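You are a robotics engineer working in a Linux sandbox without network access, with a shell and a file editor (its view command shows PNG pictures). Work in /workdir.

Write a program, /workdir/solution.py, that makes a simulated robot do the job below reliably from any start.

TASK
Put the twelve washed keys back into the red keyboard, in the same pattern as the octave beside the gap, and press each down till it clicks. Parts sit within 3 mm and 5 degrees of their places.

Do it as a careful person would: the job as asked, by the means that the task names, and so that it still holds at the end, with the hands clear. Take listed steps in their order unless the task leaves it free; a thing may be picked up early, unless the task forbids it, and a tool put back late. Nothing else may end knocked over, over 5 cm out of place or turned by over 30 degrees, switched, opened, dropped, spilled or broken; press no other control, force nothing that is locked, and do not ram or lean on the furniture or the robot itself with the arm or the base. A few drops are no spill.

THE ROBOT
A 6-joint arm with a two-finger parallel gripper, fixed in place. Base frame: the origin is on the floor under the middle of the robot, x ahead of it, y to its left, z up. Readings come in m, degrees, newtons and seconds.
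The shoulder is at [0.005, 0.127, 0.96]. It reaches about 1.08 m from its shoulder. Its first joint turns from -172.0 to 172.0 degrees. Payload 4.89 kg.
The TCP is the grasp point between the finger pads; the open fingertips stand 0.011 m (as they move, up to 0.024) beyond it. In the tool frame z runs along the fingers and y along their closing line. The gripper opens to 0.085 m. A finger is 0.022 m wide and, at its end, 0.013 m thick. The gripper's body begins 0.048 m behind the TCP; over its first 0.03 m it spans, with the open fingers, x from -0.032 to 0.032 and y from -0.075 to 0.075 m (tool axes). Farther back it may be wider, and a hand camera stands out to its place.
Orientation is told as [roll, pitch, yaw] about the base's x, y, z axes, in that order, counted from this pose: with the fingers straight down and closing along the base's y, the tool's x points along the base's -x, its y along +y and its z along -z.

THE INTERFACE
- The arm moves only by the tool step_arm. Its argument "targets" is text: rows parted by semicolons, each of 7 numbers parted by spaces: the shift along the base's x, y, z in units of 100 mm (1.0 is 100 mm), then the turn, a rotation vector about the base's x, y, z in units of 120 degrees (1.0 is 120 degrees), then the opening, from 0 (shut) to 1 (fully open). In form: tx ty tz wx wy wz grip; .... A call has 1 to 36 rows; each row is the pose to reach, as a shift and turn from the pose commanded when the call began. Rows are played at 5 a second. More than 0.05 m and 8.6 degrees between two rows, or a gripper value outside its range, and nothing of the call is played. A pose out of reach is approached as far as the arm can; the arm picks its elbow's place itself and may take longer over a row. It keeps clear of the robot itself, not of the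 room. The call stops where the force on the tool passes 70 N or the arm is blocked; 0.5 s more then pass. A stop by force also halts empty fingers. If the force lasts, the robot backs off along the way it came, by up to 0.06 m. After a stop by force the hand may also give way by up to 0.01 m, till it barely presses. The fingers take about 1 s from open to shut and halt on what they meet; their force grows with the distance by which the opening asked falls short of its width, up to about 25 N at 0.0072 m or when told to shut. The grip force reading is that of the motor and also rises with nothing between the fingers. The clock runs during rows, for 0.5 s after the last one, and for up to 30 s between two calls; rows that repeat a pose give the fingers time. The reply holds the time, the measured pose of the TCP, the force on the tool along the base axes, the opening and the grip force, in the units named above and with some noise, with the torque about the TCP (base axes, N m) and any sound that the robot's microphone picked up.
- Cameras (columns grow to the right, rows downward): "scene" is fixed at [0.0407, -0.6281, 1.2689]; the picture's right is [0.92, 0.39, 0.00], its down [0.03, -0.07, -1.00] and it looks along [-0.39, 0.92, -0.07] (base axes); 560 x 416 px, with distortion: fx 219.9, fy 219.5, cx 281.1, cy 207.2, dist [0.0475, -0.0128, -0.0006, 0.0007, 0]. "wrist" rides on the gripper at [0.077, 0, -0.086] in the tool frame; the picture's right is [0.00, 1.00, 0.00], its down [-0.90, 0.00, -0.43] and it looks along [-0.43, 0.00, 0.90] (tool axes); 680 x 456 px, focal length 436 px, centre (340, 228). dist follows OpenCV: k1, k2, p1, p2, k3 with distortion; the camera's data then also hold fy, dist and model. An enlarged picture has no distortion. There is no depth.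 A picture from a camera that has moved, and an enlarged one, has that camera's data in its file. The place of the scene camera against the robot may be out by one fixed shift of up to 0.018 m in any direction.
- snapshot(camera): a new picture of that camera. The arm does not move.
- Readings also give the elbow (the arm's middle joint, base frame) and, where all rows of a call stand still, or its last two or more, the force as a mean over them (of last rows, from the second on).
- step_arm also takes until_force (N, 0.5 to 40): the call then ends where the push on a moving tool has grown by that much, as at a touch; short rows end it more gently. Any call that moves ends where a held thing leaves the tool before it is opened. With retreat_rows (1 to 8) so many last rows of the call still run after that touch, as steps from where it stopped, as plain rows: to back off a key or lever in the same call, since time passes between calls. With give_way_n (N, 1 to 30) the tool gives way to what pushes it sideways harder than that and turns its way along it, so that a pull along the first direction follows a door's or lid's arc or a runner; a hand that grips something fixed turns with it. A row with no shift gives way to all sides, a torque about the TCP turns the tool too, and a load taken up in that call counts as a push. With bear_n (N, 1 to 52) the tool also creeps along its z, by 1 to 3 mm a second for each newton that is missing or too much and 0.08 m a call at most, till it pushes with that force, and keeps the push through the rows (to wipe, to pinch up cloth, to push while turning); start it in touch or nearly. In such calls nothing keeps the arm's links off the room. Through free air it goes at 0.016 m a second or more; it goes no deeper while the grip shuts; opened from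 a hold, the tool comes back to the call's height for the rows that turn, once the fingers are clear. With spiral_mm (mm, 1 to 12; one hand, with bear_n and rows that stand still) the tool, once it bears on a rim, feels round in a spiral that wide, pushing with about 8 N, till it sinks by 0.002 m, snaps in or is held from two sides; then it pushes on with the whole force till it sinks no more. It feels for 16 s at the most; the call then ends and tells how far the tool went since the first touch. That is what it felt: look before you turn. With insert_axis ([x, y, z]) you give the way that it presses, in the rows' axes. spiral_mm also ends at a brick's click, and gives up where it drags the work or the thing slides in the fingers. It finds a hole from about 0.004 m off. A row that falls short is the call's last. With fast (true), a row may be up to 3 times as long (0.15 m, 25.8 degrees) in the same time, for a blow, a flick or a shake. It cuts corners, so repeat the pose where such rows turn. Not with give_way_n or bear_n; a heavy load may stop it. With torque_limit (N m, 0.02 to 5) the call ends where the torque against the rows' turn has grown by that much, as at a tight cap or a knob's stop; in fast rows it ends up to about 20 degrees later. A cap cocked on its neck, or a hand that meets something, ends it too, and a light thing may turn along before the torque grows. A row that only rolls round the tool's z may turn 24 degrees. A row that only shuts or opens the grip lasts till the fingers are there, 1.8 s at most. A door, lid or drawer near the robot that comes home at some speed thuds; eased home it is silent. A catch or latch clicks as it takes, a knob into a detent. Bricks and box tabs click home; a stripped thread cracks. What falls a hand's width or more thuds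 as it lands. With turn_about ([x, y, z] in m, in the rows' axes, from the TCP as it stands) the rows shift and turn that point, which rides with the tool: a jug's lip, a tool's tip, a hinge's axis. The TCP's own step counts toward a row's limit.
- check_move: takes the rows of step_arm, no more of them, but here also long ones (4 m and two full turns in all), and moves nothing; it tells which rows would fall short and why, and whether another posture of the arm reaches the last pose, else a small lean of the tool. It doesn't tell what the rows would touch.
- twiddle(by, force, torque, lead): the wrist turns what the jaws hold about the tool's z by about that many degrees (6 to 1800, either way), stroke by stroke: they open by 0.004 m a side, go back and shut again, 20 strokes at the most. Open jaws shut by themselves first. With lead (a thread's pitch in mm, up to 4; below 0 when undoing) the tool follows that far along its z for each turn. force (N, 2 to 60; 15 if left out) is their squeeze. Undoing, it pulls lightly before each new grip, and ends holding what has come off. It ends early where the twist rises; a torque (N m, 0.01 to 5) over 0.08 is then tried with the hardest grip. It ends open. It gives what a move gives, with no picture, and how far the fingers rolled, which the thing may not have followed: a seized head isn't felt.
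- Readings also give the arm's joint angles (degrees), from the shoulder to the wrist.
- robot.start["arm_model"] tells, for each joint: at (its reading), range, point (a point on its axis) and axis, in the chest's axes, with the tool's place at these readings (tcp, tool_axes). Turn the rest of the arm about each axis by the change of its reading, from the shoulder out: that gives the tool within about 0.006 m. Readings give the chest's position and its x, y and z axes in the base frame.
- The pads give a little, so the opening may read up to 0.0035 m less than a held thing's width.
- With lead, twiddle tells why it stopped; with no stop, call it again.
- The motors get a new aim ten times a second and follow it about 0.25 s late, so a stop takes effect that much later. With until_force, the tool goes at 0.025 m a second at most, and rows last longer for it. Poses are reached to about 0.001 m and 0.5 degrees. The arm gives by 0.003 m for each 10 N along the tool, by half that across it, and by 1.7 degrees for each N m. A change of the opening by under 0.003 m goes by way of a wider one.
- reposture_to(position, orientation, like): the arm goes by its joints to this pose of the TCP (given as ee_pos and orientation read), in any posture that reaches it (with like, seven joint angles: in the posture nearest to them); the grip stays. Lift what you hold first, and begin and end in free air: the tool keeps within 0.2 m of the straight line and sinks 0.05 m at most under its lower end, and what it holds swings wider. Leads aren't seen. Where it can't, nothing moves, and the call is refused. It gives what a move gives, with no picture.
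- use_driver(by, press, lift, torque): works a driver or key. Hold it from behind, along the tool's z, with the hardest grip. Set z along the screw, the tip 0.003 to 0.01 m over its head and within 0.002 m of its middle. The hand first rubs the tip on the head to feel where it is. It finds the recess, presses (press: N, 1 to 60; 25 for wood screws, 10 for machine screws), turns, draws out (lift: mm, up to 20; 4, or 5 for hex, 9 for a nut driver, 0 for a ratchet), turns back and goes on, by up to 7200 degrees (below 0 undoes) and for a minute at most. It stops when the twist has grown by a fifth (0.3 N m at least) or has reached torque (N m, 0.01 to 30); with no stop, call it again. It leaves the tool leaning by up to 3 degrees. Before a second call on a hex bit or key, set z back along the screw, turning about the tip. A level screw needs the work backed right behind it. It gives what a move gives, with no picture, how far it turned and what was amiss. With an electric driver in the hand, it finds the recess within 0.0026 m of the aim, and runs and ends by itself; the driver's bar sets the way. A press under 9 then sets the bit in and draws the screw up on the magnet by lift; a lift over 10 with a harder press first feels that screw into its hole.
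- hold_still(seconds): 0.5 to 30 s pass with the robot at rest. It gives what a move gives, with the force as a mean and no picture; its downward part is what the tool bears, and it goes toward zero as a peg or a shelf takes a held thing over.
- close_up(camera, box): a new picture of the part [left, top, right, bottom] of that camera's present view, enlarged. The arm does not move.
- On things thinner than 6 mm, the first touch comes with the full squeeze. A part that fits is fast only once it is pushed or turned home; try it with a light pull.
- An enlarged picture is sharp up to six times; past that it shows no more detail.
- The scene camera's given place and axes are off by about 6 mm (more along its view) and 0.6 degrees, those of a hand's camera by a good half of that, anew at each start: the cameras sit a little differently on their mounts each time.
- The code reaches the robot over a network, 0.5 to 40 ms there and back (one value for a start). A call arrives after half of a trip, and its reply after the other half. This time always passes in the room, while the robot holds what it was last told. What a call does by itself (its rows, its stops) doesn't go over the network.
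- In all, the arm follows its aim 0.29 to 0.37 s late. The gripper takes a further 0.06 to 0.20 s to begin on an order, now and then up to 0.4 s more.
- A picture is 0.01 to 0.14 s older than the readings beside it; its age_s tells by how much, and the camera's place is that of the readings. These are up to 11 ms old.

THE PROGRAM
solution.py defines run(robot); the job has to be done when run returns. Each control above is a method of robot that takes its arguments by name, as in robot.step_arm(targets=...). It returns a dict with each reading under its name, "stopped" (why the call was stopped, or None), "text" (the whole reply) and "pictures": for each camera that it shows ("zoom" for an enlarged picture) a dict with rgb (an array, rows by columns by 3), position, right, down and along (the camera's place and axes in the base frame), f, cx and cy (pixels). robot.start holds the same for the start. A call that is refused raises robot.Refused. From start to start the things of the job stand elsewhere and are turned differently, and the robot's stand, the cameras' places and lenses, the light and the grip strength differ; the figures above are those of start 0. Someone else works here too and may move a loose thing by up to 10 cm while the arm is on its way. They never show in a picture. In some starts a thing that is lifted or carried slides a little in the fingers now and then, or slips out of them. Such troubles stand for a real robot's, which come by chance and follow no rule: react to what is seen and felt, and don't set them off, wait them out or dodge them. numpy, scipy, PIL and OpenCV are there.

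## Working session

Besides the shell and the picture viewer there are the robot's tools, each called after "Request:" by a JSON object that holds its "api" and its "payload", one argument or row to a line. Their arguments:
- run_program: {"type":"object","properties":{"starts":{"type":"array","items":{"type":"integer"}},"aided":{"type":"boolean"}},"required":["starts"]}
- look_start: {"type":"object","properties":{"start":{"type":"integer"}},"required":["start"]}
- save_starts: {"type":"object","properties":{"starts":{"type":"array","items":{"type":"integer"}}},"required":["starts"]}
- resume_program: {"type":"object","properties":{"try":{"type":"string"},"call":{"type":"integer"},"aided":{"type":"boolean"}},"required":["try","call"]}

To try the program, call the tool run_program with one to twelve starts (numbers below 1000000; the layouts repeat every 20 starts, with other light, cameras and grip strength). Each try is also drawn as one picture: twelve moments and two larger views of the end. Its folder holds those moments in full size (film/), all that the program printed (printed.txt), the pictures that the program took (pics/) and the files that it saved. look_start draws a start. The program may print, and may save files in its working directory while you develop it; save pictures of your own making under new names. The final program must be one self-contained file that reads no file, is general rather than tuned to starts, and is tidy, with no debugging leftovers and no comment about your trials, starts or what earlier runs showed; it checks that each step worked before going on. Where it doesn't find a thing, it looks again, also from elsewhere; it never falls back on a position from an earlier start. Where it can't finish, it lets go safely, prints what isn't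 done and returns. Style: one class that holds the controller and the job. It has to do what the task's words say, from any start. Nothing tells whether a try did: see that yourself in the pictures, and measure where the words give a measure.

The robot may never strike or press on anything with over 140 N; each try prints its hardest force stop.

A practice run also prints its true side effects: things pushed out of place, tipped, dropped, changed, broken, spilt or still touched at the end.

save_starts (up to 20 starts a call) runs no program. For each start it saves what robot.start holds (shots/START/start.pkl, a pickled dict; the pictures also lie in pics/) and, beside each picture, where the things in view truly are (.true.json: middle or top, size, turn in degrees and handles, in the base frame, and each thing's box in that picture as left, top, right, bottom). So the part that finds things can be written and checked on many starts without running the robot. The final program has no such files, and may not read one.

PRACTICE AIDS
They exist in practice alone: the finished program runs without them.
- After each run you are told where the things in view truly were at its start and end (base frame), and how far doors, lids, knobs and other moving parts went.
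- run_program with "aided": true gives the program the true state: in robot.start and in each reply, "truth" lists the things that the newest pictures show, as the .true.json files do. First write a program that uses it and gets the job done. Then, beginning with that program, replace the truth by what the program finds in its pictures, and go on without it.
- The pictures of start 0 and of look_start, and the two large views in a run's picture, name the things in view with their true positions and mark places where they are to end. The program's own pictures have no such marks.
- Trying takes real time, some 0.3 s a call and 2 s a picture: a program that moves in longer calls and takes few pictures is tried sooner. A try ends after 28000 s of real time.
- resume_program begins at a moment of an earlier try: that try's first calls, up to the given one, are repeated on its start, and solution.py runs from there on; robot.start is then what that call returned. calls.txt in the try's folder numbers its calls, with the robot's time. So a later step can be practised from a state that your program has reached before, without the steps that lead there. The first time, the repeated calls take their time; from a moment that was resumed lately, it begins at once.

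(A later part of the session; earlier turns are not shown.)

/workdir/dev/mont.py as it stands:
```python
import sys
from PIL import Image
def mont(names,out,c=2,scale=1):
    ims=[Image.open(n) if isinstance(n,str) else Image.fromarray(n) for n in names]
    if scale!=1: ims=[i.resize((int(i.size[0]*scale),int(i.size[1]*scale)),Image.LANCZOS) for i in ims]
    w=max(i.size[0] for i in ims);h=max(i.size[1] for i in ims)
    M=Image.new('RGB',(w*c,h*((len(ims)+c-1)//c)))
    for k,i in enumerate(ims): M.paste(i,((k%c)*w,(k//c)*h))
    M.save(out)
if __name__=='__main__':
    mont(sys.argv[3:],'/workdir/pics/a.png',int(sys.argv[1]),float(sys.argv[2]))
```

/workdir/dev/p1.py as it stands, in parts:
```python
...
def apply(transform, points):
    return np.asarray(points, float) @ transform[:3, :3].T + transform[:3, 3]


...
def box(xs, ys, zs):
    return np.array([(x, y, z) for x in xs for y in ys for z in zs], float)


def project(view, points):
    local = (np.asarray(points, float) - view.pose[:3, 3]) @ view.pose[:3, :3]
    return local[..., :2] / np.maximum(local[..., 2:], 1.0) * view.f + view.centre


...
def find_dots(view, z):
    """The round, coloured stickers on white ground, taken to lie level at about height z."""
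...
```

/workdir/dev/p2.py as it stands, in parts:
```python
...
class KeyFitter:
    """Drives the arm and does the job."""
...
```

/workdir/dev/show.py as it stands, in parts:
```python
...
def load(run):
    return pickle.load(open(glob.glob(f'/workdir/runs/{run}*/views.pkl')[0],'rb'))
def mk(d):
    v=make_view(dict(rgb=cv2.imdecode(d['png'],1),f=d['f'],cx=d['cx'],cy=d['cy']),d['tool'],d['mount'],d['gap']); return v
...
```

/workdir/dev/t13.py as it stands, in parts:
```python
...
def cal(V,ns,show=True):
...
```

```bash
cd /workdir/dev; cat dbg.py; cat show.py; cat stat.py; cat t13.py; sed -n 760,891p exp_drop.py; ls ../runs/018_start9
```

```text
# ---------------- development only ----------------
import pickle as _pk, time as _tm, traceback as _tb
np.set_printoptions(precision=1, suppress=True, linewidth=200)
_LOG = []
_VIEWS = []
def _log(*a):
    _LOG.append(" ".join(str(x) for x in a))
def _fmt(x):
    if isinstance(x, np.ndarray) and x.shape == (4, 4):
        return "%s%s" % (x[:3, 3], Rotation.from_matrix(x[:3, :3]).as_euler("xyz", degrees=True))
    if isinstance(x, SimpleNamespace):
        if hasattr(x, "n"): return "view%d" % x.n
        if hasattr(x, "model"): return _fmt(x.model) + _fmt(x.pose) + ("q%.2f" % x.share if hasattr(x, "share") else "")
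        if hasattr(x, "corners"): return next((n for n in WHITE if WHITE[n] is x), "blk")
        return "ns"
    if isinstance(x, (list, tuple)): return "[" + ", ".join(_fmt(y) for y in x) + "]"
    if isinstance(x, (float, np.floating)): return "%.2f" % x
    return str(x)
_QUIET = {"rows", "path", "bearing", "viewpoint", "safe_height", "rest_height", "in_keyboard", "same_key", "dot_indices", "play", "look", "match_dots", "fit_black", "can_reach", "move", "lift_to", "note_keys", "run", "__init__"} | set(globals().get("_MORE_QUIET", ()))
_depth = [0]
def _wrap(name, f):
    def g(self, *a, **k):
        at = len(_LOG); _LOG.append(""); _depth[0] += 1; r = "RAISED"
        head = " " * _depth[0] + "t%.0f %s(%s)" % (self.reply["t"], name, ", ".join(_fmt(x) for x in a))
        try:
            r = f(self, *a, **k); return r
        except Exception as e:
            r = "RAISED " + repr(e); raise
        finally:
            _depth[0] -= 1; extra = ""
            if name in ("calibrate", "track_keyboard") and self.keyboard is not None:
                extra = " kb " + _fmt(self.keyboard) + (" mount %s" % offset(self.given_mount, self.mount) if name == "calibrate" else "")
            if name in ("measure_held", "pick") and self.held is not None:
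                extra = " held-off %s" % offset(np.linalg.inv(fingers_at(self.held.model.grip)) @ pose(self.held.model.grip), self.held.pose @ pose(self.held.model.grip))
            if name == "align": extra = " miss %s" % offset(a[0], self.tool)
            if name == "lower_to": extra = " tip-kb %.1f F%s" % (self.tool[2, 3] - TIP - self.keyboard[2, 3], self.reply["wrist_force"])
            if name == "set_fingers": extra = " gap %.1f" % self.gap
            _LOG[at] = head + ("" if r is None else " -> " + _fmt(r)) + extra
    return g
for _n, _f in list(vars(KeyFitter).items()):
    if callable(_f) and not isinstance(_f, staticmethod) and _n not in _QUIET:
        setattr(KeyFitter, _n, _wrap(_n, _f))
_play = KeyFitter.play
def _play2(self, steps, **k):
    r = _play(self, steps, **k)
    st = self.reply["stopped"]
    if self.reply.get("heard") or (st and "until_force" not in k) or (st and "push" not in st):
        _log(" " * _depth[0], " !", self.reply.get("heard", ""), (st or "")[:150])
    return r
KeyFitter.play = _play2
_look = KeyFitter.look
def _look2(self, *a, **k):
    v = _look(self, *a, **k); v.n = len(_VIEWS)
    _VIEWS.append(dict(tool=v.tool, mount=self.mount, gap=self.gap, f=v.f, cx=v.centre[0] + .5, cy=v.centre[1] + .5, keyboard=self.keyboard, home=list(self.home),
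                       held=None if self.held is None else (_fmt(self.held.model), self.held.pose), png=cv2.imencode(".png", v.rgb.astype(np.uint8))[1]))
    return v
KeyFitter.look = _look2
_fit = fit_key
def fit_key(views, model, guess, *a, **k):
    r = _fit(views, model, guess, *a, **k)
    _VIEWS[views[0].n].setdefault("fits", []).append((_fmt(model), r[0], r[1]))
    return r
def run(robot):
    t0 = _tm.process_time()
    try:
        KeyFitter(robot).run()
    except Exception:
        _log(_tb.format_exc()); print(_tb.format_exc()[-600:])
    _log("cpu %.0f views %d" % (_tm.process_time() - t0, len(_VIEWS)))
    open("log.txt", "w").write("\n".join(_LOG) + "\n"); _pk.dump(_VIEWS, open("views.pkl", "wb"))
"""show.py RUN COLS SCALE n n n ... : views with their fits drawn"""
import sys,pickle,glob; sys.path.insert(0,'/workdir/dev')
from sol import *
from mont import mont
def load(run):
    return pickle.load(open(glob.glob(f'/workdir/runs/{run}*/views.pkl')[0],'rb'))
def mk(d):
    v=make_view(dict(rgb=cv2.imdecode(d['png'],1),f=d['f'],cx=d['cx'],cy=d['cy']),d['tool'],d['mount'],d['gap']); return v
def draw(im,v,m,w,col=(255,0,255),k=1):
    c=np.round(((project(v,apply(w,m.corners))+.5)*k-.5)*16).astype(np.int32)
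    cv2.polylines(im,[c[m.faces[0]]],True,col,1,cv2.LINE_AA,4)
    if not m.white: cv2.polylines(im,[c[m.faces[2]]],True,col,1,cv2.LINE_AA,4)
    return c[0]//16
if __name__=='__main__':
    V=load(sys.argv[1]); k=float(sys.argv[3]); ims=[]
    for n in sys.argv[4:]:
        d=V[int(n)]; v=mk(d); im=cv2.resize(v.rgb.astype(np.uint8),None,fx=k,fy=k,interpolation=cv2.INTER_AREA if k<1 else cv2.INTER_CUBIC)
        for name,w,q in d.get('fits',[]):
            if q>.45:
                p=draw(im,v,WHITE.get(name,BLACK),w,(255,0,255) if q>.8 else (255,255,0),k)
        cv2.putText(im,n,(4,16),0,.6,(0,255,0),2); ims.append(im)
    mont(ims,'/workdir/pics/a.png',int(sys.argv[2]))
import sys,re,glob,numpy as np
np.set_printoptions(precision=1,suppress=True,linewidth=170)
for f in sorted(glob.glob(f'/workdir/runs/{sys.argv[1]}*/log.txt')):
    L=open(f).read().split('\n'); out=[]; prev=None; slot=''; ins=[]; press=[]
    for i,l in enumerate(L):
        m=re.search(r' (?:fit|insert)\((\S+?)[,)]',l)
        if m: slot=m.group(1)
        m=re.search(r'held-off \[(.*?)\]',l)
        if m:
            h=np.array(m.group(1).split(),float)
            if 'measure_held' in l and prev is not None and (abs(h-prev)>[1,1.2,1,1,1,1]).any(): out.append(f'{slot} slide {h-prev}')
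            prev=h
        m=re.search(r'lower_to\(.*tip-kb (\S+)',l)
        if m and 'insert(' in [x for x in L[:i] if re.search(r' (insert|pick|press|take|set_down|grasp)\(',x)][-1]: ins.append(slot+':'+m.group(1))
        if 'left the tool' in l and '!' in l: out.append(slot+' DROP')
    print(f.split('/')[-2],' '.join(ins),'|','; '.join(out))
from show import *
np.set_printoptions(precision=2,suppress=True,linewidth=170)
def cal(V,ns,show=True):
    k=KeyFitter.__new__(KeyFitter); k.home=[]; k.keyboard=V[ns[-1]]['keyboard']; M=V[0]['mount']
    S=[(v,*k.match_dots(v)) for v in (mk(V[n]) for n in ns)]
    def res(x,split=False):
        for v,_,_ in S: v.pose=v.tool@M@nudge(x[:6])
        kb=k.keyboard@pose(x[6:9],turn('z',x[9]))
        r=[(project(v,apply(kb,p))-q) for v,p,q in S]
        return r if split else np.concatenate([a.ravel() for a in r]+[x[:3]/30,x[3:6]/5])
    f=least_squares(res,np.zeros(10),loss='soft_l1',f_scale=.3); kb=k.keyboard@pose(f.x[6:9],turn('z',f.x[9]))
    print('mount',f.x[:6],'kb',kb[:3,3],round(heading(kb[:,0]),2),'sd',np.sqrt(np.diag(np.linalg.inv(f.jac.T@f.jac)))*.1)
    if show:
        for n,r in zip(ns,res(f.x,True)): print('   ',n,len(r),r.mean(0),r.std(0),V[n]['tool'][:3,3])
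if __name__=='__main__':
    V=load('017_start9'); cal(V,range(6)); cal(V,range(9,15)); cal(V,range(15,21),False)
    cal(load('017_start6'),range(6))
            self.set_fingers(0)
            self.move(raised(top, POST_HEIGHT + 4))
            self.lower_to(top[2, 3] - force / 1.6, force, pace=1.5)
            if self.clicks:
                return
        raise Setback("the key did not click")

    # The job.

    def fit(self, slot):
        self.pick(WHITE.get(slot, BLACK))
        self.clicks = 0
        self.insert(slot)
        self.press(slot)
        self.home.append(slot)

    def run(self):
        self.opening = 20
        try:
            self.locate_keyboard()
            for slot in (*NOTES, *BLACK_SLOTS):
                self.fit(slot)
        except Setback as setback:
            print(f"Stopped: {setback}.")
        self.lift_to(self.tool[2, 3] + 100)
        print("Keys home:", " ".join(self.home))


def run(robot):
    KeyFitter(robot).run()


# ---------------- development only ----------------
import pickle as _pk, time as _tm, traceback as _tb
np.set_printoptions(precision=1, suppress=True, linewidth=200)
_LOG = []
_VIEWS = []
def _log(*a):
    _LOG.append(" ".join(str(x) for x in a))
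def _fmt(x):
    if isinstance(x, np.ndarray) and x.shape == (4, 4):
        return "%s%s" % (x[:3, 3], Rotation.from_matrix(x[:3, :3]).as_euler("xyz", degrees=True))
    if isinstance(x, SimpleNamespace):
        if hasattr(x, "n"): return "view%d" % x.n
        if hasattr(x, "model"): return _fmt(x.model) + _fmt(x.pose) + ("q%.2f" % x.share if hasattr(x, "share") else "")
        if hasattr(x, "corners"): return next((n for n in WHITE if WHITE[n] is x), "blk")
        return "ns"
    if isinstance(x, (list, tuple)): return "[" + ", ".join(_fmt(y) for y in x) + "]"
    if isinstance(x, (float, np.floating)): return "%.2f" % x
    return str(x)
_QUIET = {"rows", "path", "bearing", "viewpoint", "safe_height", "rest_height", "in_keyboard", "same_key", "dot_indices", "play", "look", "match_dots", "fit_black", "can_reach", "move", "lift_to", "note_keys", "run", "__init__"} | set(globals().get("_MORE_QUIET", ()))
_depth = [0]
def _wrap(name, f):
    def g(self, *a, **k):
        at = len(_LOG); _LOG.append(""); _depth[0] += 1; r = "RAISED"
        head = " " * _depth[0] + "t%.0f %s(%s)" % (self.reply["t"], name, ", ".join(_fmt(x) for x in a))
        try:
            r = f(self, *a, **k); return r
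        except Exception as e:
            r = "RAISED " + repr(e); raise
        finally:
            _depth[0] -= 1; extra = ""
            if name in ("calibrate", "track_keyboard") and self.keyboard is not None:
                extra = " kb " + _fmt(self.keyboard) + (" mount %s" % offset(self.given_mount, self.mount) if name == "calibrate" else "")
            if name in ("measure_held", "pick") and self.held is not None:
                extra = " held-off %s" % offset(np.linalg.inv(fingers_at(self.held.model.grip)) @ pose(self.held.model.grip), self.held.pose @ pose(self.held.model.grip))
            if name == "align": extra = " miss %s" % offset(a[0], self.tool)
            if name == "lower_to": extra = " tip-kb %.1f F%s" % (self.tool[2, 3] - TIP - self.keyboard[2, 3], self.reply["wrist_force"])
            if name == "set_fingers": extra = " gap %.1f" % self.gap
            _LOG[at] = head + ("" if r is None else " -> " + _fmt(r)) + extra
    return g
for _n, _f in list(vars(KeyFitter).items()):
    if callable(_f) and not isinstance(_f, staticmethod) and _n not in _QUIET:
        setattr(KeyFitter, _n, _wrap(_n, _f))
_play = KeyFitter.play
def _play2(self, steps, **k):
    r = _play(self, steps, **k)
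    st = self.reply["stopped"]
    if self.reply.get("heard") or (st and "until_force" not in k) or (st and "push" not in st):
        _log(" " * _depth[0], " !", self.reply.get("heard", ""), (st or "")[:150])
    return r
KeyFitter.play = _play2
_look = KeyFitter.look
def _look2(self, *a, **k):
    v = _look(self, *a, **k); v.n = len(_VIEWS)
    _VIEWS.append(dict(tool=v.tool, mount=self.mount, gap=self.gap, f=v.f, cx=v.centre[0] + .5, cy=v.centre[1] + .5, keyboard=self.keyboard, home=list(self.home),
                       held=None if self.held is None else (_fmt(self.held.model), self.held.pose), png=cv2.imencode(".png", v.rgb.astype(np.uint8))[1]))
    return v
KeyFitter.look = _look2
_fit = fit_key
def fit_key(views, model, guess, *a, **k):
    r = _fit(views, model, guess, *a, **k)
    _VIEWS[views[0].n].setdefault("fits", []).append((_fmt(model), r[0], r[1]))
    return r
def run(robot):
    t0 = _tm.process_time()
    try:
        KeyFitter(robot).run()
    except Exception:
        _log(_tb.format_exc()); print(_tb.format_exc()[-600:])
    _log("cpu %.0f views %d" % (_tm.process_time() - t0, len(_VIEWS)))
    open("log.txt", "w").write("\n".join(_LOG) + "\n"); _pk.dump(_VIEWS, open("views.pkl", "wb"))

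def run(robot):
    k = KeyFitter(robot); k.opening = 0
    rng = np.random.default_rng(int(abs(robot.start["ee_pos"][0]) * 1e4))
    cases = []
    try:
        k.locate_keyboard()
        order = list(rng.permutation(list(NOTES)))[:4] + ["C#", "F#", "A#"]
        k.note_keys(k.look_from_above(apply(k.keyboard, (400, 80, 0))))
        for i, slot in enumerate(order):
            model = WHITE.get(slot, BLACK)
            try:
                k.pick(model)
            except Setback:
                k.opening = 30; k.lift_to(850); k.held = None; continue
            start = k.tool; goal = k.keyboard @ seat(slot) @ np.linalg.inv(k.held.pose)
            s = rng.uniform(0.05, 1.0)
            mid = start @ nudge(offset(start, goal) * s)
            k.travel(raised(mid, k.safe_height() - mid[2, 3]))
            here = k.tool[:3, 3].copy(); k.set_fingers(40); k.held = None; k.set_fingers(0); k.lift_to(900)
            here[2] = 745; n0 = len(_VIEWS); T = {}
            for d, sw, le, ro in ((330, 0, -10, 0), (300, 0, 10, 28), (300, 0, 10, -28)):
                t = k.viewpoint(here, d, sw, le, ro)
                if not k.can_reach(t): t = k.viewpoint(here, d, sw, le + 20, ro)
                k.move(t); k.look()
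            k.play(np.zeros((1, 6)))
            cases.append(dict(slot=slot, here=here, views=list(range(n0, len(_VIEWS))), truth=k.reply["truth"]))
    except Exception:
        print(_tb.format_exc()[-400:])
    open("log.txt", "w").write("\n".join(_LOG) + "\n"); _pk.dump(_VIEWS, open("views.pkl", "wb")); _pk.dump(cases, open("cases.pkl", "wb"))
calls.txt
cases.pkl
film
film.png
log.txt
pics
printed.txt
solution.py
views.pkl
```

```bash
cd /workdir/dev; cat > t14.py <<'E'
from t13 import *
for r in ('018_start9','018_start3','018_start18'):
    V=load(r); C=pickle.load(open(glob.glob(f'/workdir/runs/{r}/cases.pkl')[0],'rb'))
    print(r,len(V)); cal(V,range(7))
    for c in C:
        print(c['slot'],c['here'],c['views'])
print(C[0]['truth'][:3])
print([t['name'] if 'name' in t else t for t in C[0]['truth']])
E
python3 t14.py
```

```text
018_start9 39
mount [ 3.66  4.69 -6.35 -0.3  -0.05 -0.02] kb [ 95.22 724.57 756.47] -48.46 sd [0.05 0.07 0.04 0.02 0.01 0.02 0.02 0.03 0.03 0.02]
    0 7 [ 0.03 -0.06] [0.03 0.04] [ 163.2  778.6 1060. ]
    1 7 [-0.08  0.11] [0.03 0.06] [ 44.4 793.2 874.8]
    2 7 [ 0.11 -0.1 ] [0.03 0.06] [103.9 725.4 882.6]
    3 8 [-0.12  0.02] [0.08 0.11] [ 25.7 658.5 905.5]
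    4 8 [-0.04  0.14] [0.11 0.08] [106.9 728.3 932.8]
    5 8 [ 0.11 -0.16] [0.09 0.04] [ 21.8 816.7 881.2]
    6 7 [-0.01  0.07] [0.05 0.09] [ 57.  778.  876.4]
C [136.5 746.  745. ] [9, 10, 11]
G [199.1 676.9 745. ] [13, 14, 15]
A [216.1 660.7 745. ] [17, 18, 19]
D [385.9 506.5 745. ] [21, 22, 23]
C# [376.7 650.6 745. ] [27, 28, 29]
F# [368.1 662.5 745. ] [31, 32, 33]
A# [312.8 646.3 745. ] [36, 37, 38]
018_start3 38
mount [ 0.36  1.76  2.88 -0.11  0.01  0.35] kb [ 15.19 690.22 756.53] -43.59 sd [0.04 0.08 0.04 0.02 0.01 0.02 0.02 0.03 0.03 0.02]
    0 7 [ 0.09 -0.08] [0.1  0.03] [ 144.   673.7 1061.3]
    1 7 [0.04 0.06] [0.06 0.04] [-43.5 754.2 881.3]
    2 7 [-0.16 -0.15] [0.05 0.04] [ 19.3 689.9 890.7]
    3 8 [0.16 0.07] [0.12 0.07] [-50.4 616.1 915.8]
    4 8 [-0.17  0.08] [0.09 0.05] [ 22.6 693.1 939.6]
    5 8 [-0.07 -0.01] [0.14 0.05] [-68.9 774.5 885.9]
    6 7 [ 0.12 -0.01] [0.12 0.1 ] [-30.3 739.7 886.7]
F [173.3 591.7 745. ] [9, 10, 11]
B [201.5 563.8 745. ] [13, 14, 15]
G [191.1 568.8 745. ] [17, 18, 19]
A [134.1 641.7 745. ] [21, 22, 23]
C# [332.4 573.5 745. ] [25, 26, 27]
F# [209.2 635.2 745. ] [29, 30, 31]
A# [423.  483.9 745. ] [35, 36, 37]
018_start18 40
mount [ 3.83  1.91 -4.6   0.16 -0.11  0.24] kb [538.54 638.01 755.98] -85.47 sd [0.05 0.07 0.05 0.01 0.01 0.02 0.02 0.03 0.03 0.02]
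    0 8 [-0.09  0.03] [0.11 0.06] [ 577.7  542.9 1059.1]
    1 7 [0.01 0.12] [0.43 0.11] [541.6 729.7 879.5]
    2 7 [-0.14  0.07] [0.18 0.1 ] [548.  634.7 885.2]
    3 8 [0.27 0.06] [0.15 0.05] [446.6 630.2 910.5]
    4 8 [ 0.05 -0.14] [0.21 0.1 ] [552.9 634.8 936.4]
    5 7 [-0.28 -0.19] [0.12 0.01] [470.8 757.1 871.8]
    6 7 [0.12 0.17] [0.16 0.38] [545.2 704.8 878.2]
F [585.6 261.3 745. ] [10, 11, 12]
G [584.5 386.9 745. ] [14, 15, 16]
D [585.8 497.4 745. ] [18, 19, 20]
E [584.8 262.1 745. ] [22, 23, 24]
C# [631.6 552.7 745. ] [26, 27, 28]
F# [653.8 392.4 745. ] [31, 32, 33]
A# [668.3 385.7 745. ] [37, 38, 39]
[{'name': 'practice keyboard', 'centre': [0.614, 0.666, 0.75], 'size': [0.43, 0.2, 0.06], 'yaw': -85.0, 'tilt': 0, 'foot_top_z': [0.72, 0.78]}, {'name': 'red dot key', 'centre': [0.589, 0.328, 0.734], 'size': [0.022, 0.135, 0.02], 'yaw': -90.0, 'tilt': 0, 'foot_top_z': [0.724, 0.744]}, {'name': 'orange dot key', 'centre': [0.589, 0.108, 0.734], 'size': [0.022, 0.135, 0.02], 'yaw': -90.0, 'tilt': 0, 'foot_top_z': [0.724, 0.744]}]
['practice keyboard', 'red dot key', 'orange dot key', 'yellow dot key', 'green dot key', 'blue dot key', 'purple dot key', 'pink dot key', 'black key', 'black key', 'black key', 'black key', 'black key', 'drying tray']
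```

```bash
cd /workdir/dev; python3 show.py 018_start9 3 0.8 9 13 17 21 27 31 36 37 38; cp ../pics/a.png ../pics/a1.png; python3 show.py 018_start3 3 0.8 9 13 17 21 25 29 35 36 37;  cp ../pics/a.png ../pics/a2.png
```

```text
(no output)
```

View /workdir/pics/a1.png

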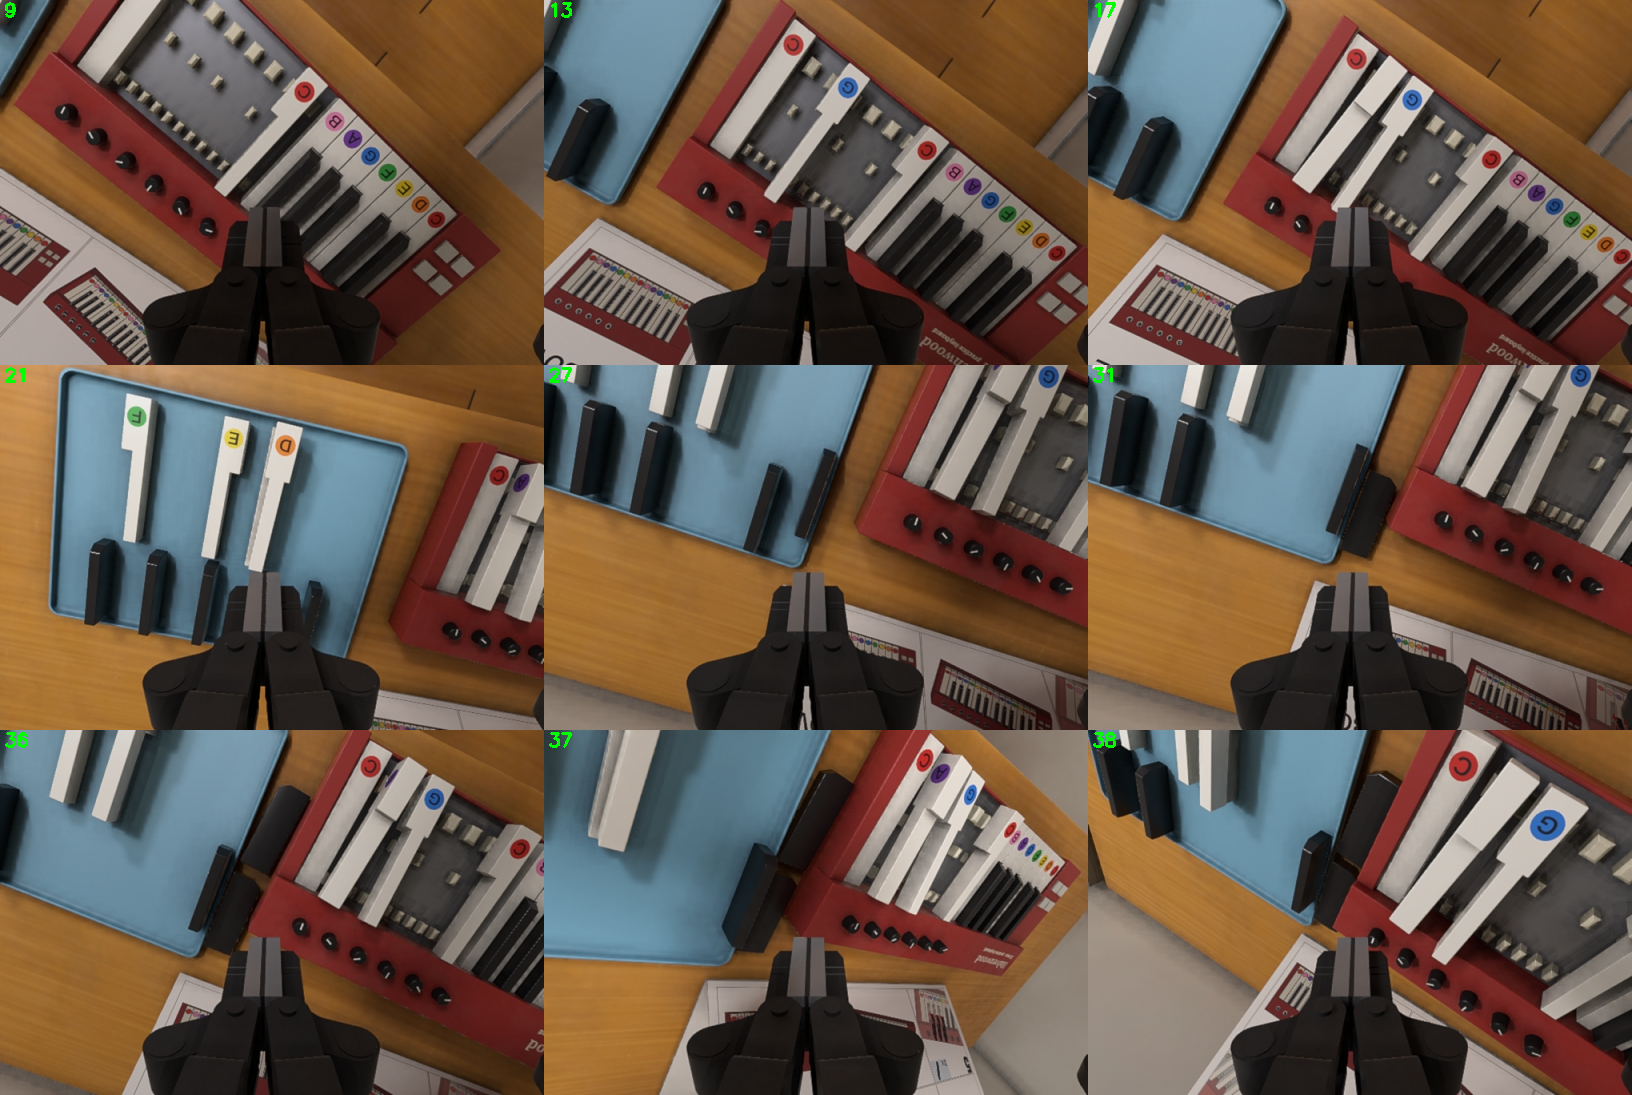

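View /workdir/pics/a2.png

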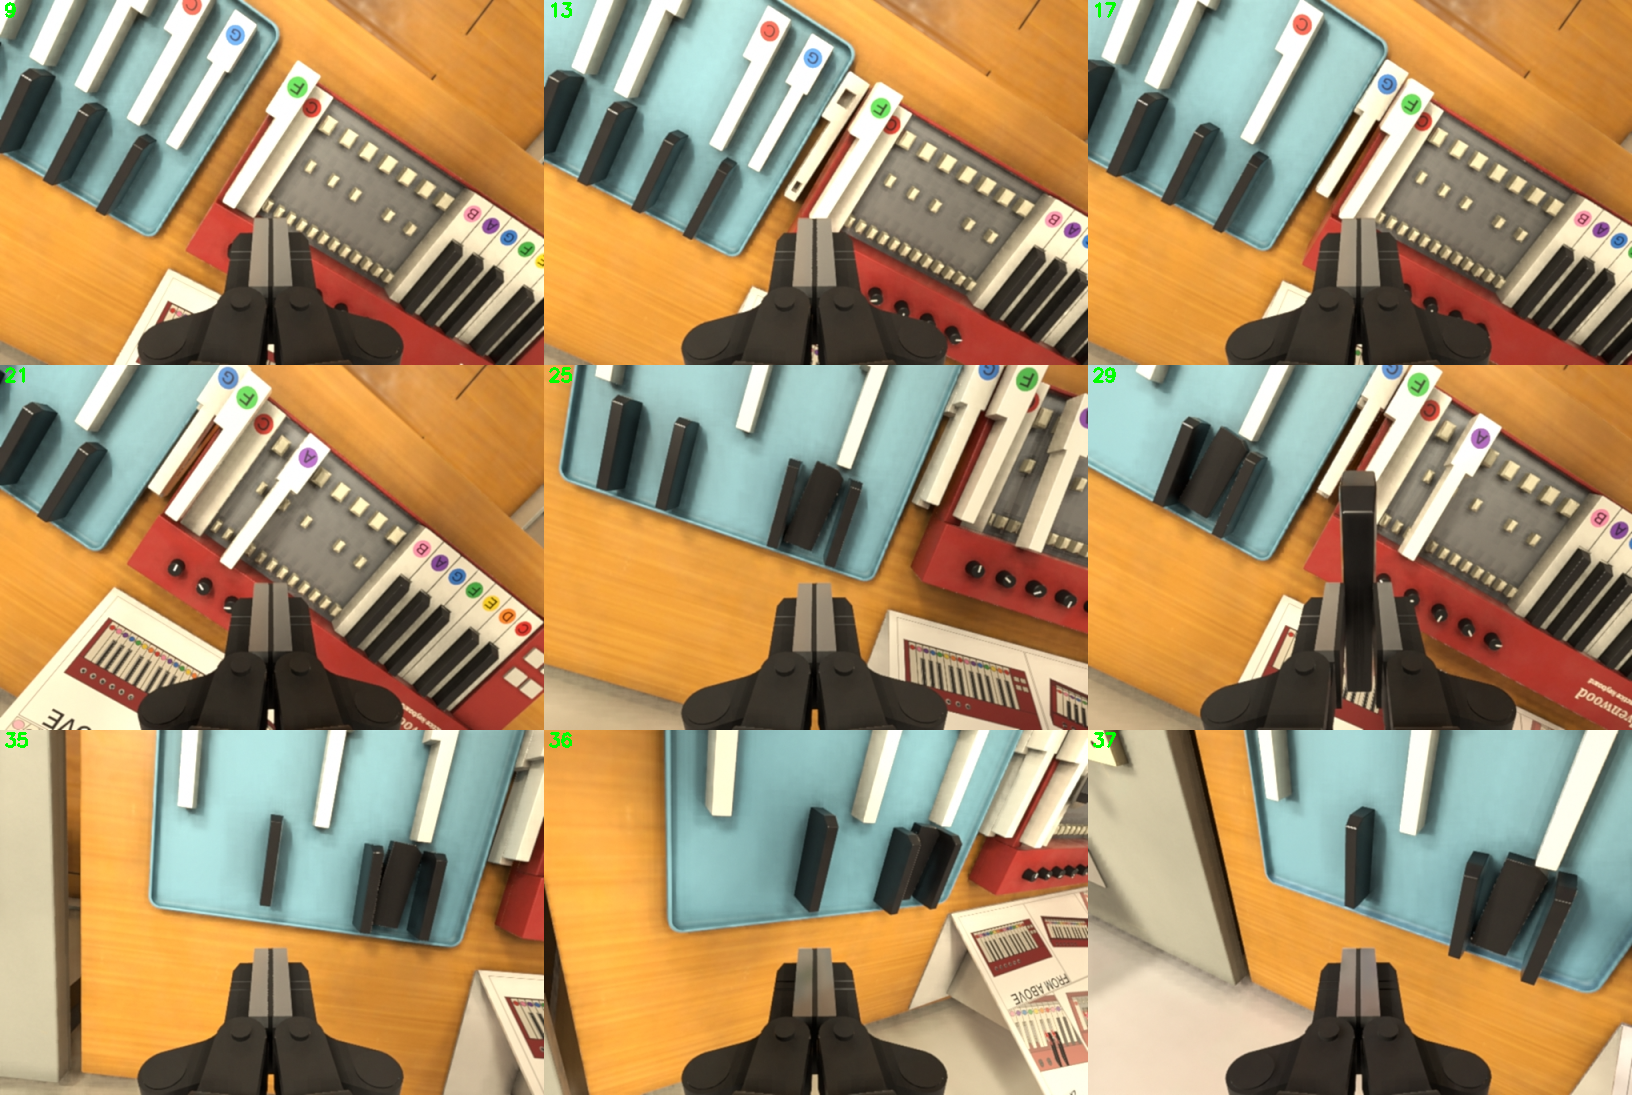

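```bash
cd /workdir/runs; tail -n 14 017_start5/log.txt | cut -c1-220; tail -n 12 017_start5/calls.txt | cut -c1-260; grep -c . 014_start5/log.txt; tail -n 8 014_start5/log.txt | cut -c1-220;  tail -n 8 014_start5/calls.txt | cut -c1-200; python3 ../dev/stat.py 017 2>&1 | cut -c1-400
```

```text
   t51 set_fingers(0) gap 0.0
   t54 lower_to(772.91, 12) -> True tip-kb -0.3 F[0.4, 1.0, 0.8]
     ! snap stopped in row 15: the force on the tool changed by as much as was asked; the commanded pose now lies on the row's line, as far along as the tool got
 t58 fit(D) -> RAISED Setback('the arm was stopped: stopped in row 11: the held thing left the tool; the commanded pose is now the measured one')
  t58 pick(D) held-off [ 0.  -1.7 -1.8  0.   0.   0. ]
   t58 find_key(D) -> D[375.3 386.9 745.1][  0.    0.  -44.9]q0.97
   t58 travel([407.1 418.8 813.4][ 180.     0.  -134.9])
   t64 align([407.4 418.3 773.8][ 180.     0.  -134.9]) miss [-0.3 -0.4 -2.4  0.2  0.3 -0.1]
   t66 lower_to(761.75) -> False tip-kb -16.7 F[-0.4, -0.4, 0.8]
   t68 set_fingers(0) gap 13.1
  t70 insert(D) -> RAISED Setback('the arm was stopped: stopped in row 11: the held thing left the tool; the commanded pose is now the measured one')
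   t70 travel([ 77.  789.3 828.3][ 180.     0.  -132.8]) -> RAISED Setback('the arm was stopped: stopped in row 11: the held thing left the tool; the commanded pose is now the measured one')
     !  stopped in row 11: the held thing left the tool; the commanded pose is now the measured one
cpu 3 views 10
46 58.1 s step_arm
47 59.2 s step_arm
48 60.1 s step_arm
49 63.8 s step_arm
50 63.9 s snapshot
51 65.1 s step_arm
52 66.2 s step_arm
53 68.0 s step_arm
54 69.7 s step_arm
55 71.2 s step_arm
56 73.9 s step_arm
57 75.8 s step_arm
5
 t0 locate_keyboard() -> RAISED Setback("a place is out of the arm's reach")
  t0 find_keyboard() -> view0
   t0 look_from_above([ 85.5 772.3 740. ]) -> view0
  t4 calibrate(view0) -> RAISED Setback("a place is out of the arm's reach") kb [ 20.  771.8 749.8][  0.    0.  -42.6] mount [ 0.  0.  0. -0. -0. -0.]
cpu 1 views 2
3 3.5 s step_arm
4 3.5 s snapshot
5 4.1 s check_move
6 6.2 s step_arm
7 6.3 s snapshot
8 6.5 s check_move
9 8.9 s step_arm
10 10.8 s step_arm
017_start0 C:0.9 D:0.3 E:1.1 F:-0.1 G:0.6 A:2.2 B:0.7 C#:7.4 D#:8.2 | 
017_start1 C:3.1 D:25.6 D:0.4 E:1.4 F:4.9 G:1.3 A:15.5 A:6.3 B:12.1 B:17.5 B:0.8 C#:17.2 C#:7.7 D#:8.8 F#:25.2 F#:6.4 | 
017_start2 C:0.1 D:1.8 E:-0.2 F:4.4 G:3.3 A:1.6 B:3.8 C#:31.0 C#:18.6 C#:8.0 D#:8.2 F#:8.6 G#:7.8 A#:15.6 A#:16.0 A#:7.4 | 
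017_start3 C:4.2 D:0.6 E:4.2 F:6.2 F:0.8 G:1.1 A:4.7 B:3.2 | 
017_start5 C:1.2 | D DROP
017_start6 C:0.2 D:3.0 E:0.7 F:25.2 F:3.5 G:5.8 A:1.6 B:1.8 C#:8.9 D#:7.2 F#:18.7 F#:12.5 G#:7.5 A#:15.2 | F# slide [ 0.1 -0.4 -4.8  0.9  0.  -0.1]; F# slide [-0.1  0.8 -3.2 -0.6 -0.   0.1]; A# slide [ 0.2  0.2 -3.8  0.4  0.   0.1]
017_start8 C:13.6 C:3.8 D:12.6 D:3.9 E:2.9 F:3.3 G:1.6 A:1.9 B:-0.0 | 
017_start9  | 
```

```bash
cd /workdir; python3 - <<'E'
import pickle,numpy as np
d=pickle.load(open('shots/0/start.pkl','rb'))
print({k:(v if k not in('pictures','text') else '...') for k,v in d.items()})
E
ls shots | wc -l
```

```text
{'stopped': None, 'text': '...', 't': 0.0, 'ee_pos': [0.3564, 0.2747, 0.9809], 'orientation': [0.0, 0.1, 0.0], 'wrist_force': [-0.2, 0.0, -0.8], 'ft_torque': [-0.03, 0.02, 0.01], 'opening': 0.0852, 'grasp_force': 0.1, 'joint angles': [23.5, -10.7, 0.0, 123.9, 113.2, 90.0, 23.4], 'elbow': [-0.0155, -0.0226, 1.3777], 'chest position': [-0.0, -0.0, 0.9601], 'chest axes': [[1.0, 0.0, 0.0], [0.0, 1.0, 0.0], [0.0, 0.0, 1.0]], 'pictures': '...', 'arm_model': {'at': [23.47, -10.69, 0.0, 123.9, 113.17, 89.96, 23.44], 'range': [[-170.0, 170.0], [-95.0, 112.0], [0.0, 0.0], [2.0, 164.0], [-66.0, 273.0], [-170.0, 170.0], [-175.0, 175.0]], 'point': [[0.06, 0.0, 0.0], [0.005, 0.1266, 0.0], [0.005, 0.1266, 0.0], [-0.0151, -0.025, 0.4176], [0.3154, 0.1185, 0.2631], [0.2648, 0.235, 0.2631], [0.3564, 0.2748, 0.163]], 'axis': [[0.0, 0.0, 1.0], [-0.3982, 0.9173, 0.0], [0.0, 0.0, 0.0], [-0.3982, 0.9173, 0.0], [0.3982, -0.9173, 0.0], [-0.9173, -0.3982, 0.0008], [-0.001, 0.0003, -1.0]], 'slides': [False, False, False, False, False, False, False], 'tcp': [0.3563, 0.2749, 0.021], 'tool_axes': [[-1.0, -0.0004, 0.001], [-0.0004, 1.0, 0.0003], [-0.001, 0.0003, -1.0]]}}
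20
```

```bash
cd /workdir/dev; cat > t15.py <<'E'
from show import *
V=load('018_start3'); ims=[]
B=[((176.3,194.5),(-23,118.6),(-36,-6)),((-235.5,194.5),(118.6,177),(-36,10.5)),((-235.5,-176.3),(-23,118.6),(-36,-6)),((-176,176),(-23,-19),(-36,-14))]
for n in (1,3,5,2):
    d=dict(V[n]); d['mount']=V[9]['mount']; v=mk(d); kb=V[9]['keyboard']; k=1.4
    im=cv2.resize(v.rgb.astype(np.uint8),None,fx=k,fy=k,interpolation=cv2.INTER_CUBIC)
    for xs,ys,zs in B:
        c=(project(v,apply(kb,box(xs,ys,zs)))+.5)*k-.5
        for a in range(8):
            for b in (1,2,4):
                if a&b==0 and (b==1 or a&1): cv2.line(im,tuple((c[a]*16).astype(int)),tuple((c[a|b]*16).astype(int)),(0,255,0),1,cv2.LINE_AA,4)
    ims.append(im)
mont(ims,'/workdir/pics/a.png',2)
E
python3 t15.py
```

```text
(no output)
```

View /workdir/pics/a.png

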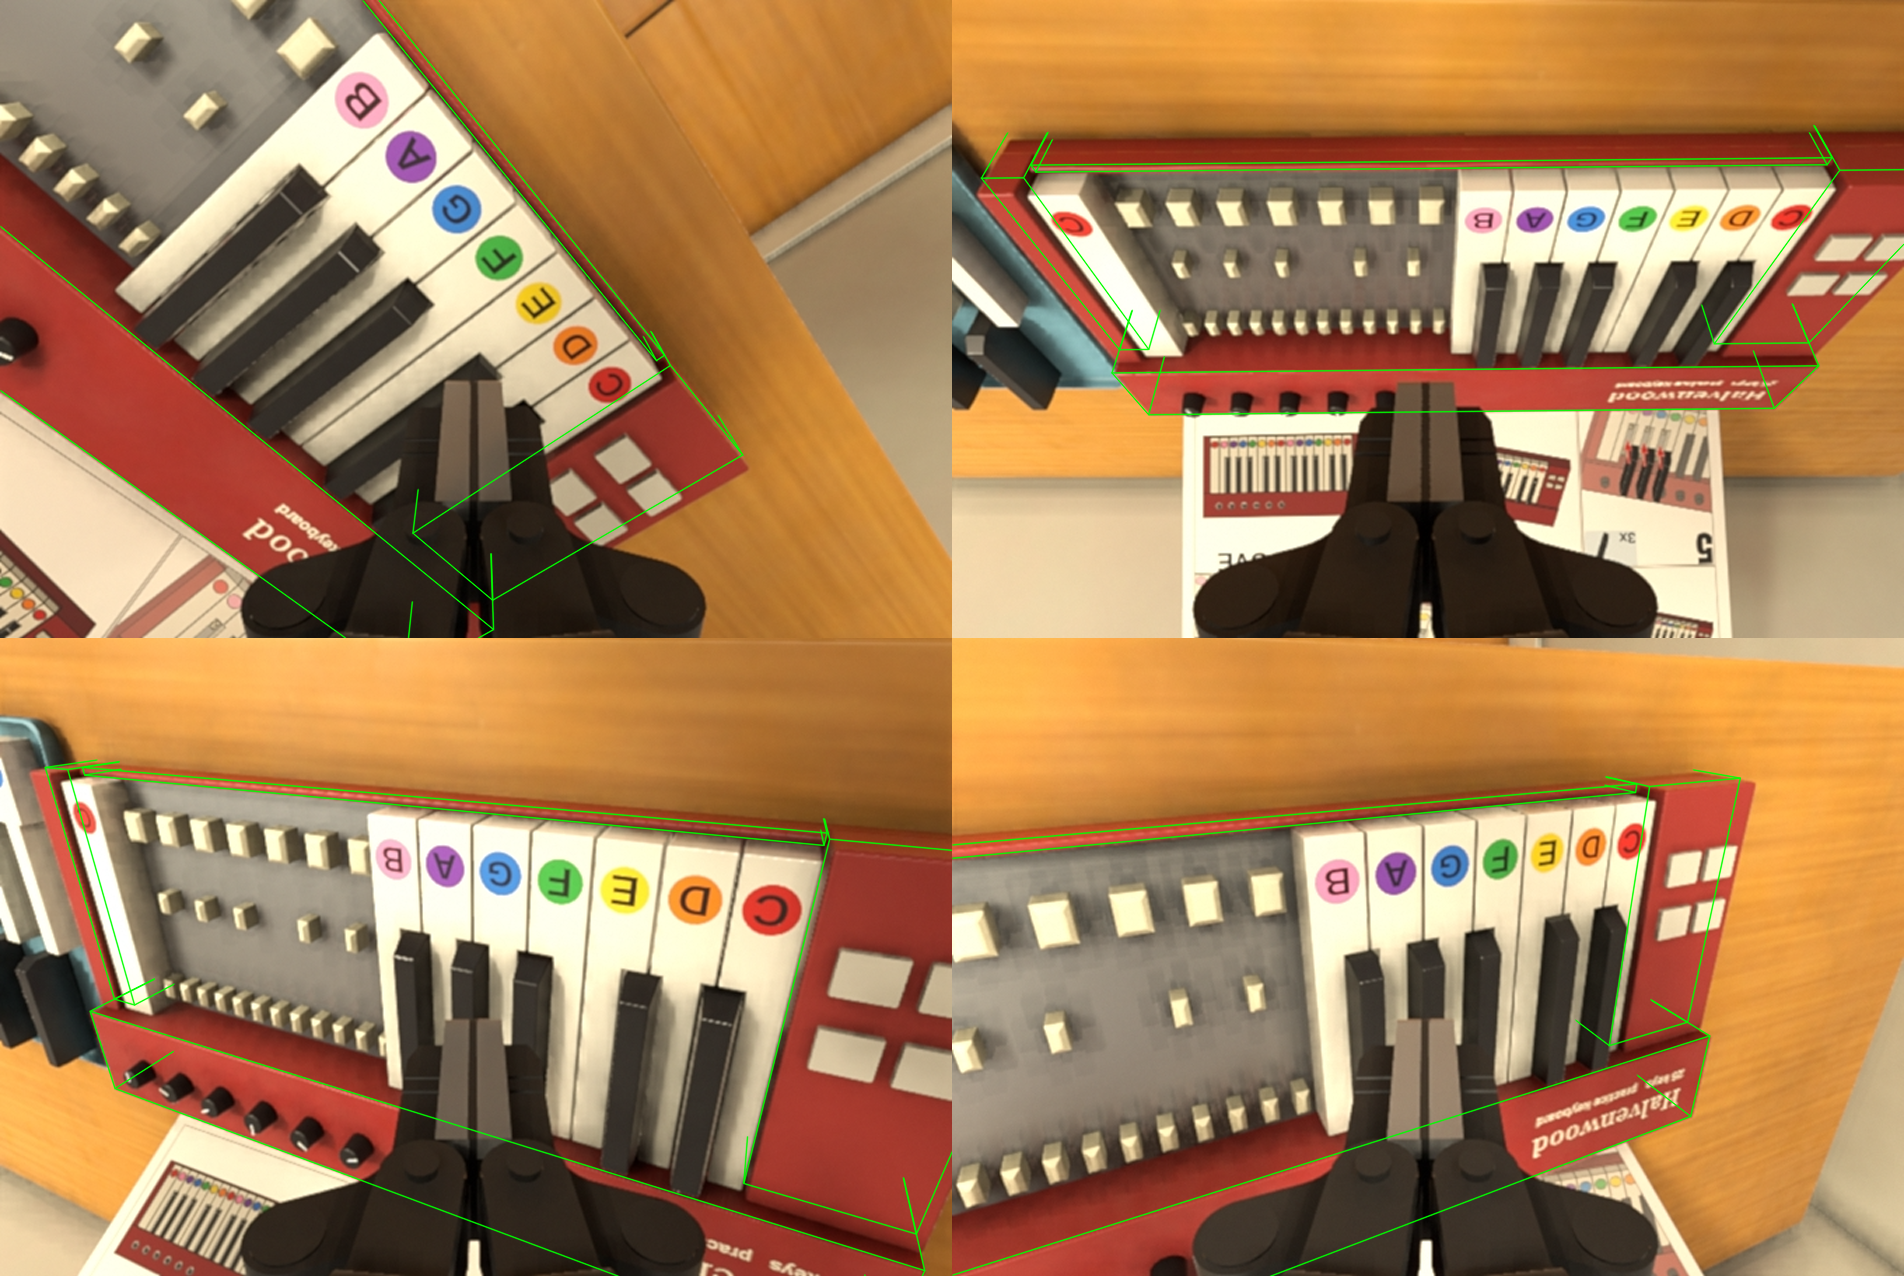

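```bash
cd /workdir/dev; cat > t16.py <<'E'
from show import *
np.set_printoptions(precision=1,suppress=True,linewidth=170)
def tone(view, white, level):
    if white:
        return np.clip((1.5*view.low-0.5*view.high)/level-0.55,-.2,.2)*5
    return np.clip(0.42-(2*view.high-view.low)/level,-.1,.1)*10
ims=[]
for r,ns in (('018_start9',(17,37,38)),('018_start3',(13,26,36)),('018_start18',(19,28,38))):
    V=load(r); k=KeyFitter.__new__(KeyFitter); k.keyboard=V[9]['keyboard']
    lv=np.median([d.white for n in range(7) for d in find_dots(mk(V[n]),756)]); print(r,lv)
    for n in ns:
        v=mk(V[n]); a=tone(v,True,lv); b=tone(v,False,lv)
        im=np.dstack([a*127+128,a*60+60+b*60+60,b*127+128]).astype(np.uint8)*v.free[...,None]
        ims+=[cv2.resize(x,None,fx=.48,fy=.48,interpolation=cv2.INTER_AREA) for x in (v.rgb.astype(np.uint8),im)]
mont(ims,'/workdir/pics/a.png',6)
E
python3 t16.py
```

```text
018_start9 163.033203125
018_start3 204.31591796875
018_start18 168.130859375
```

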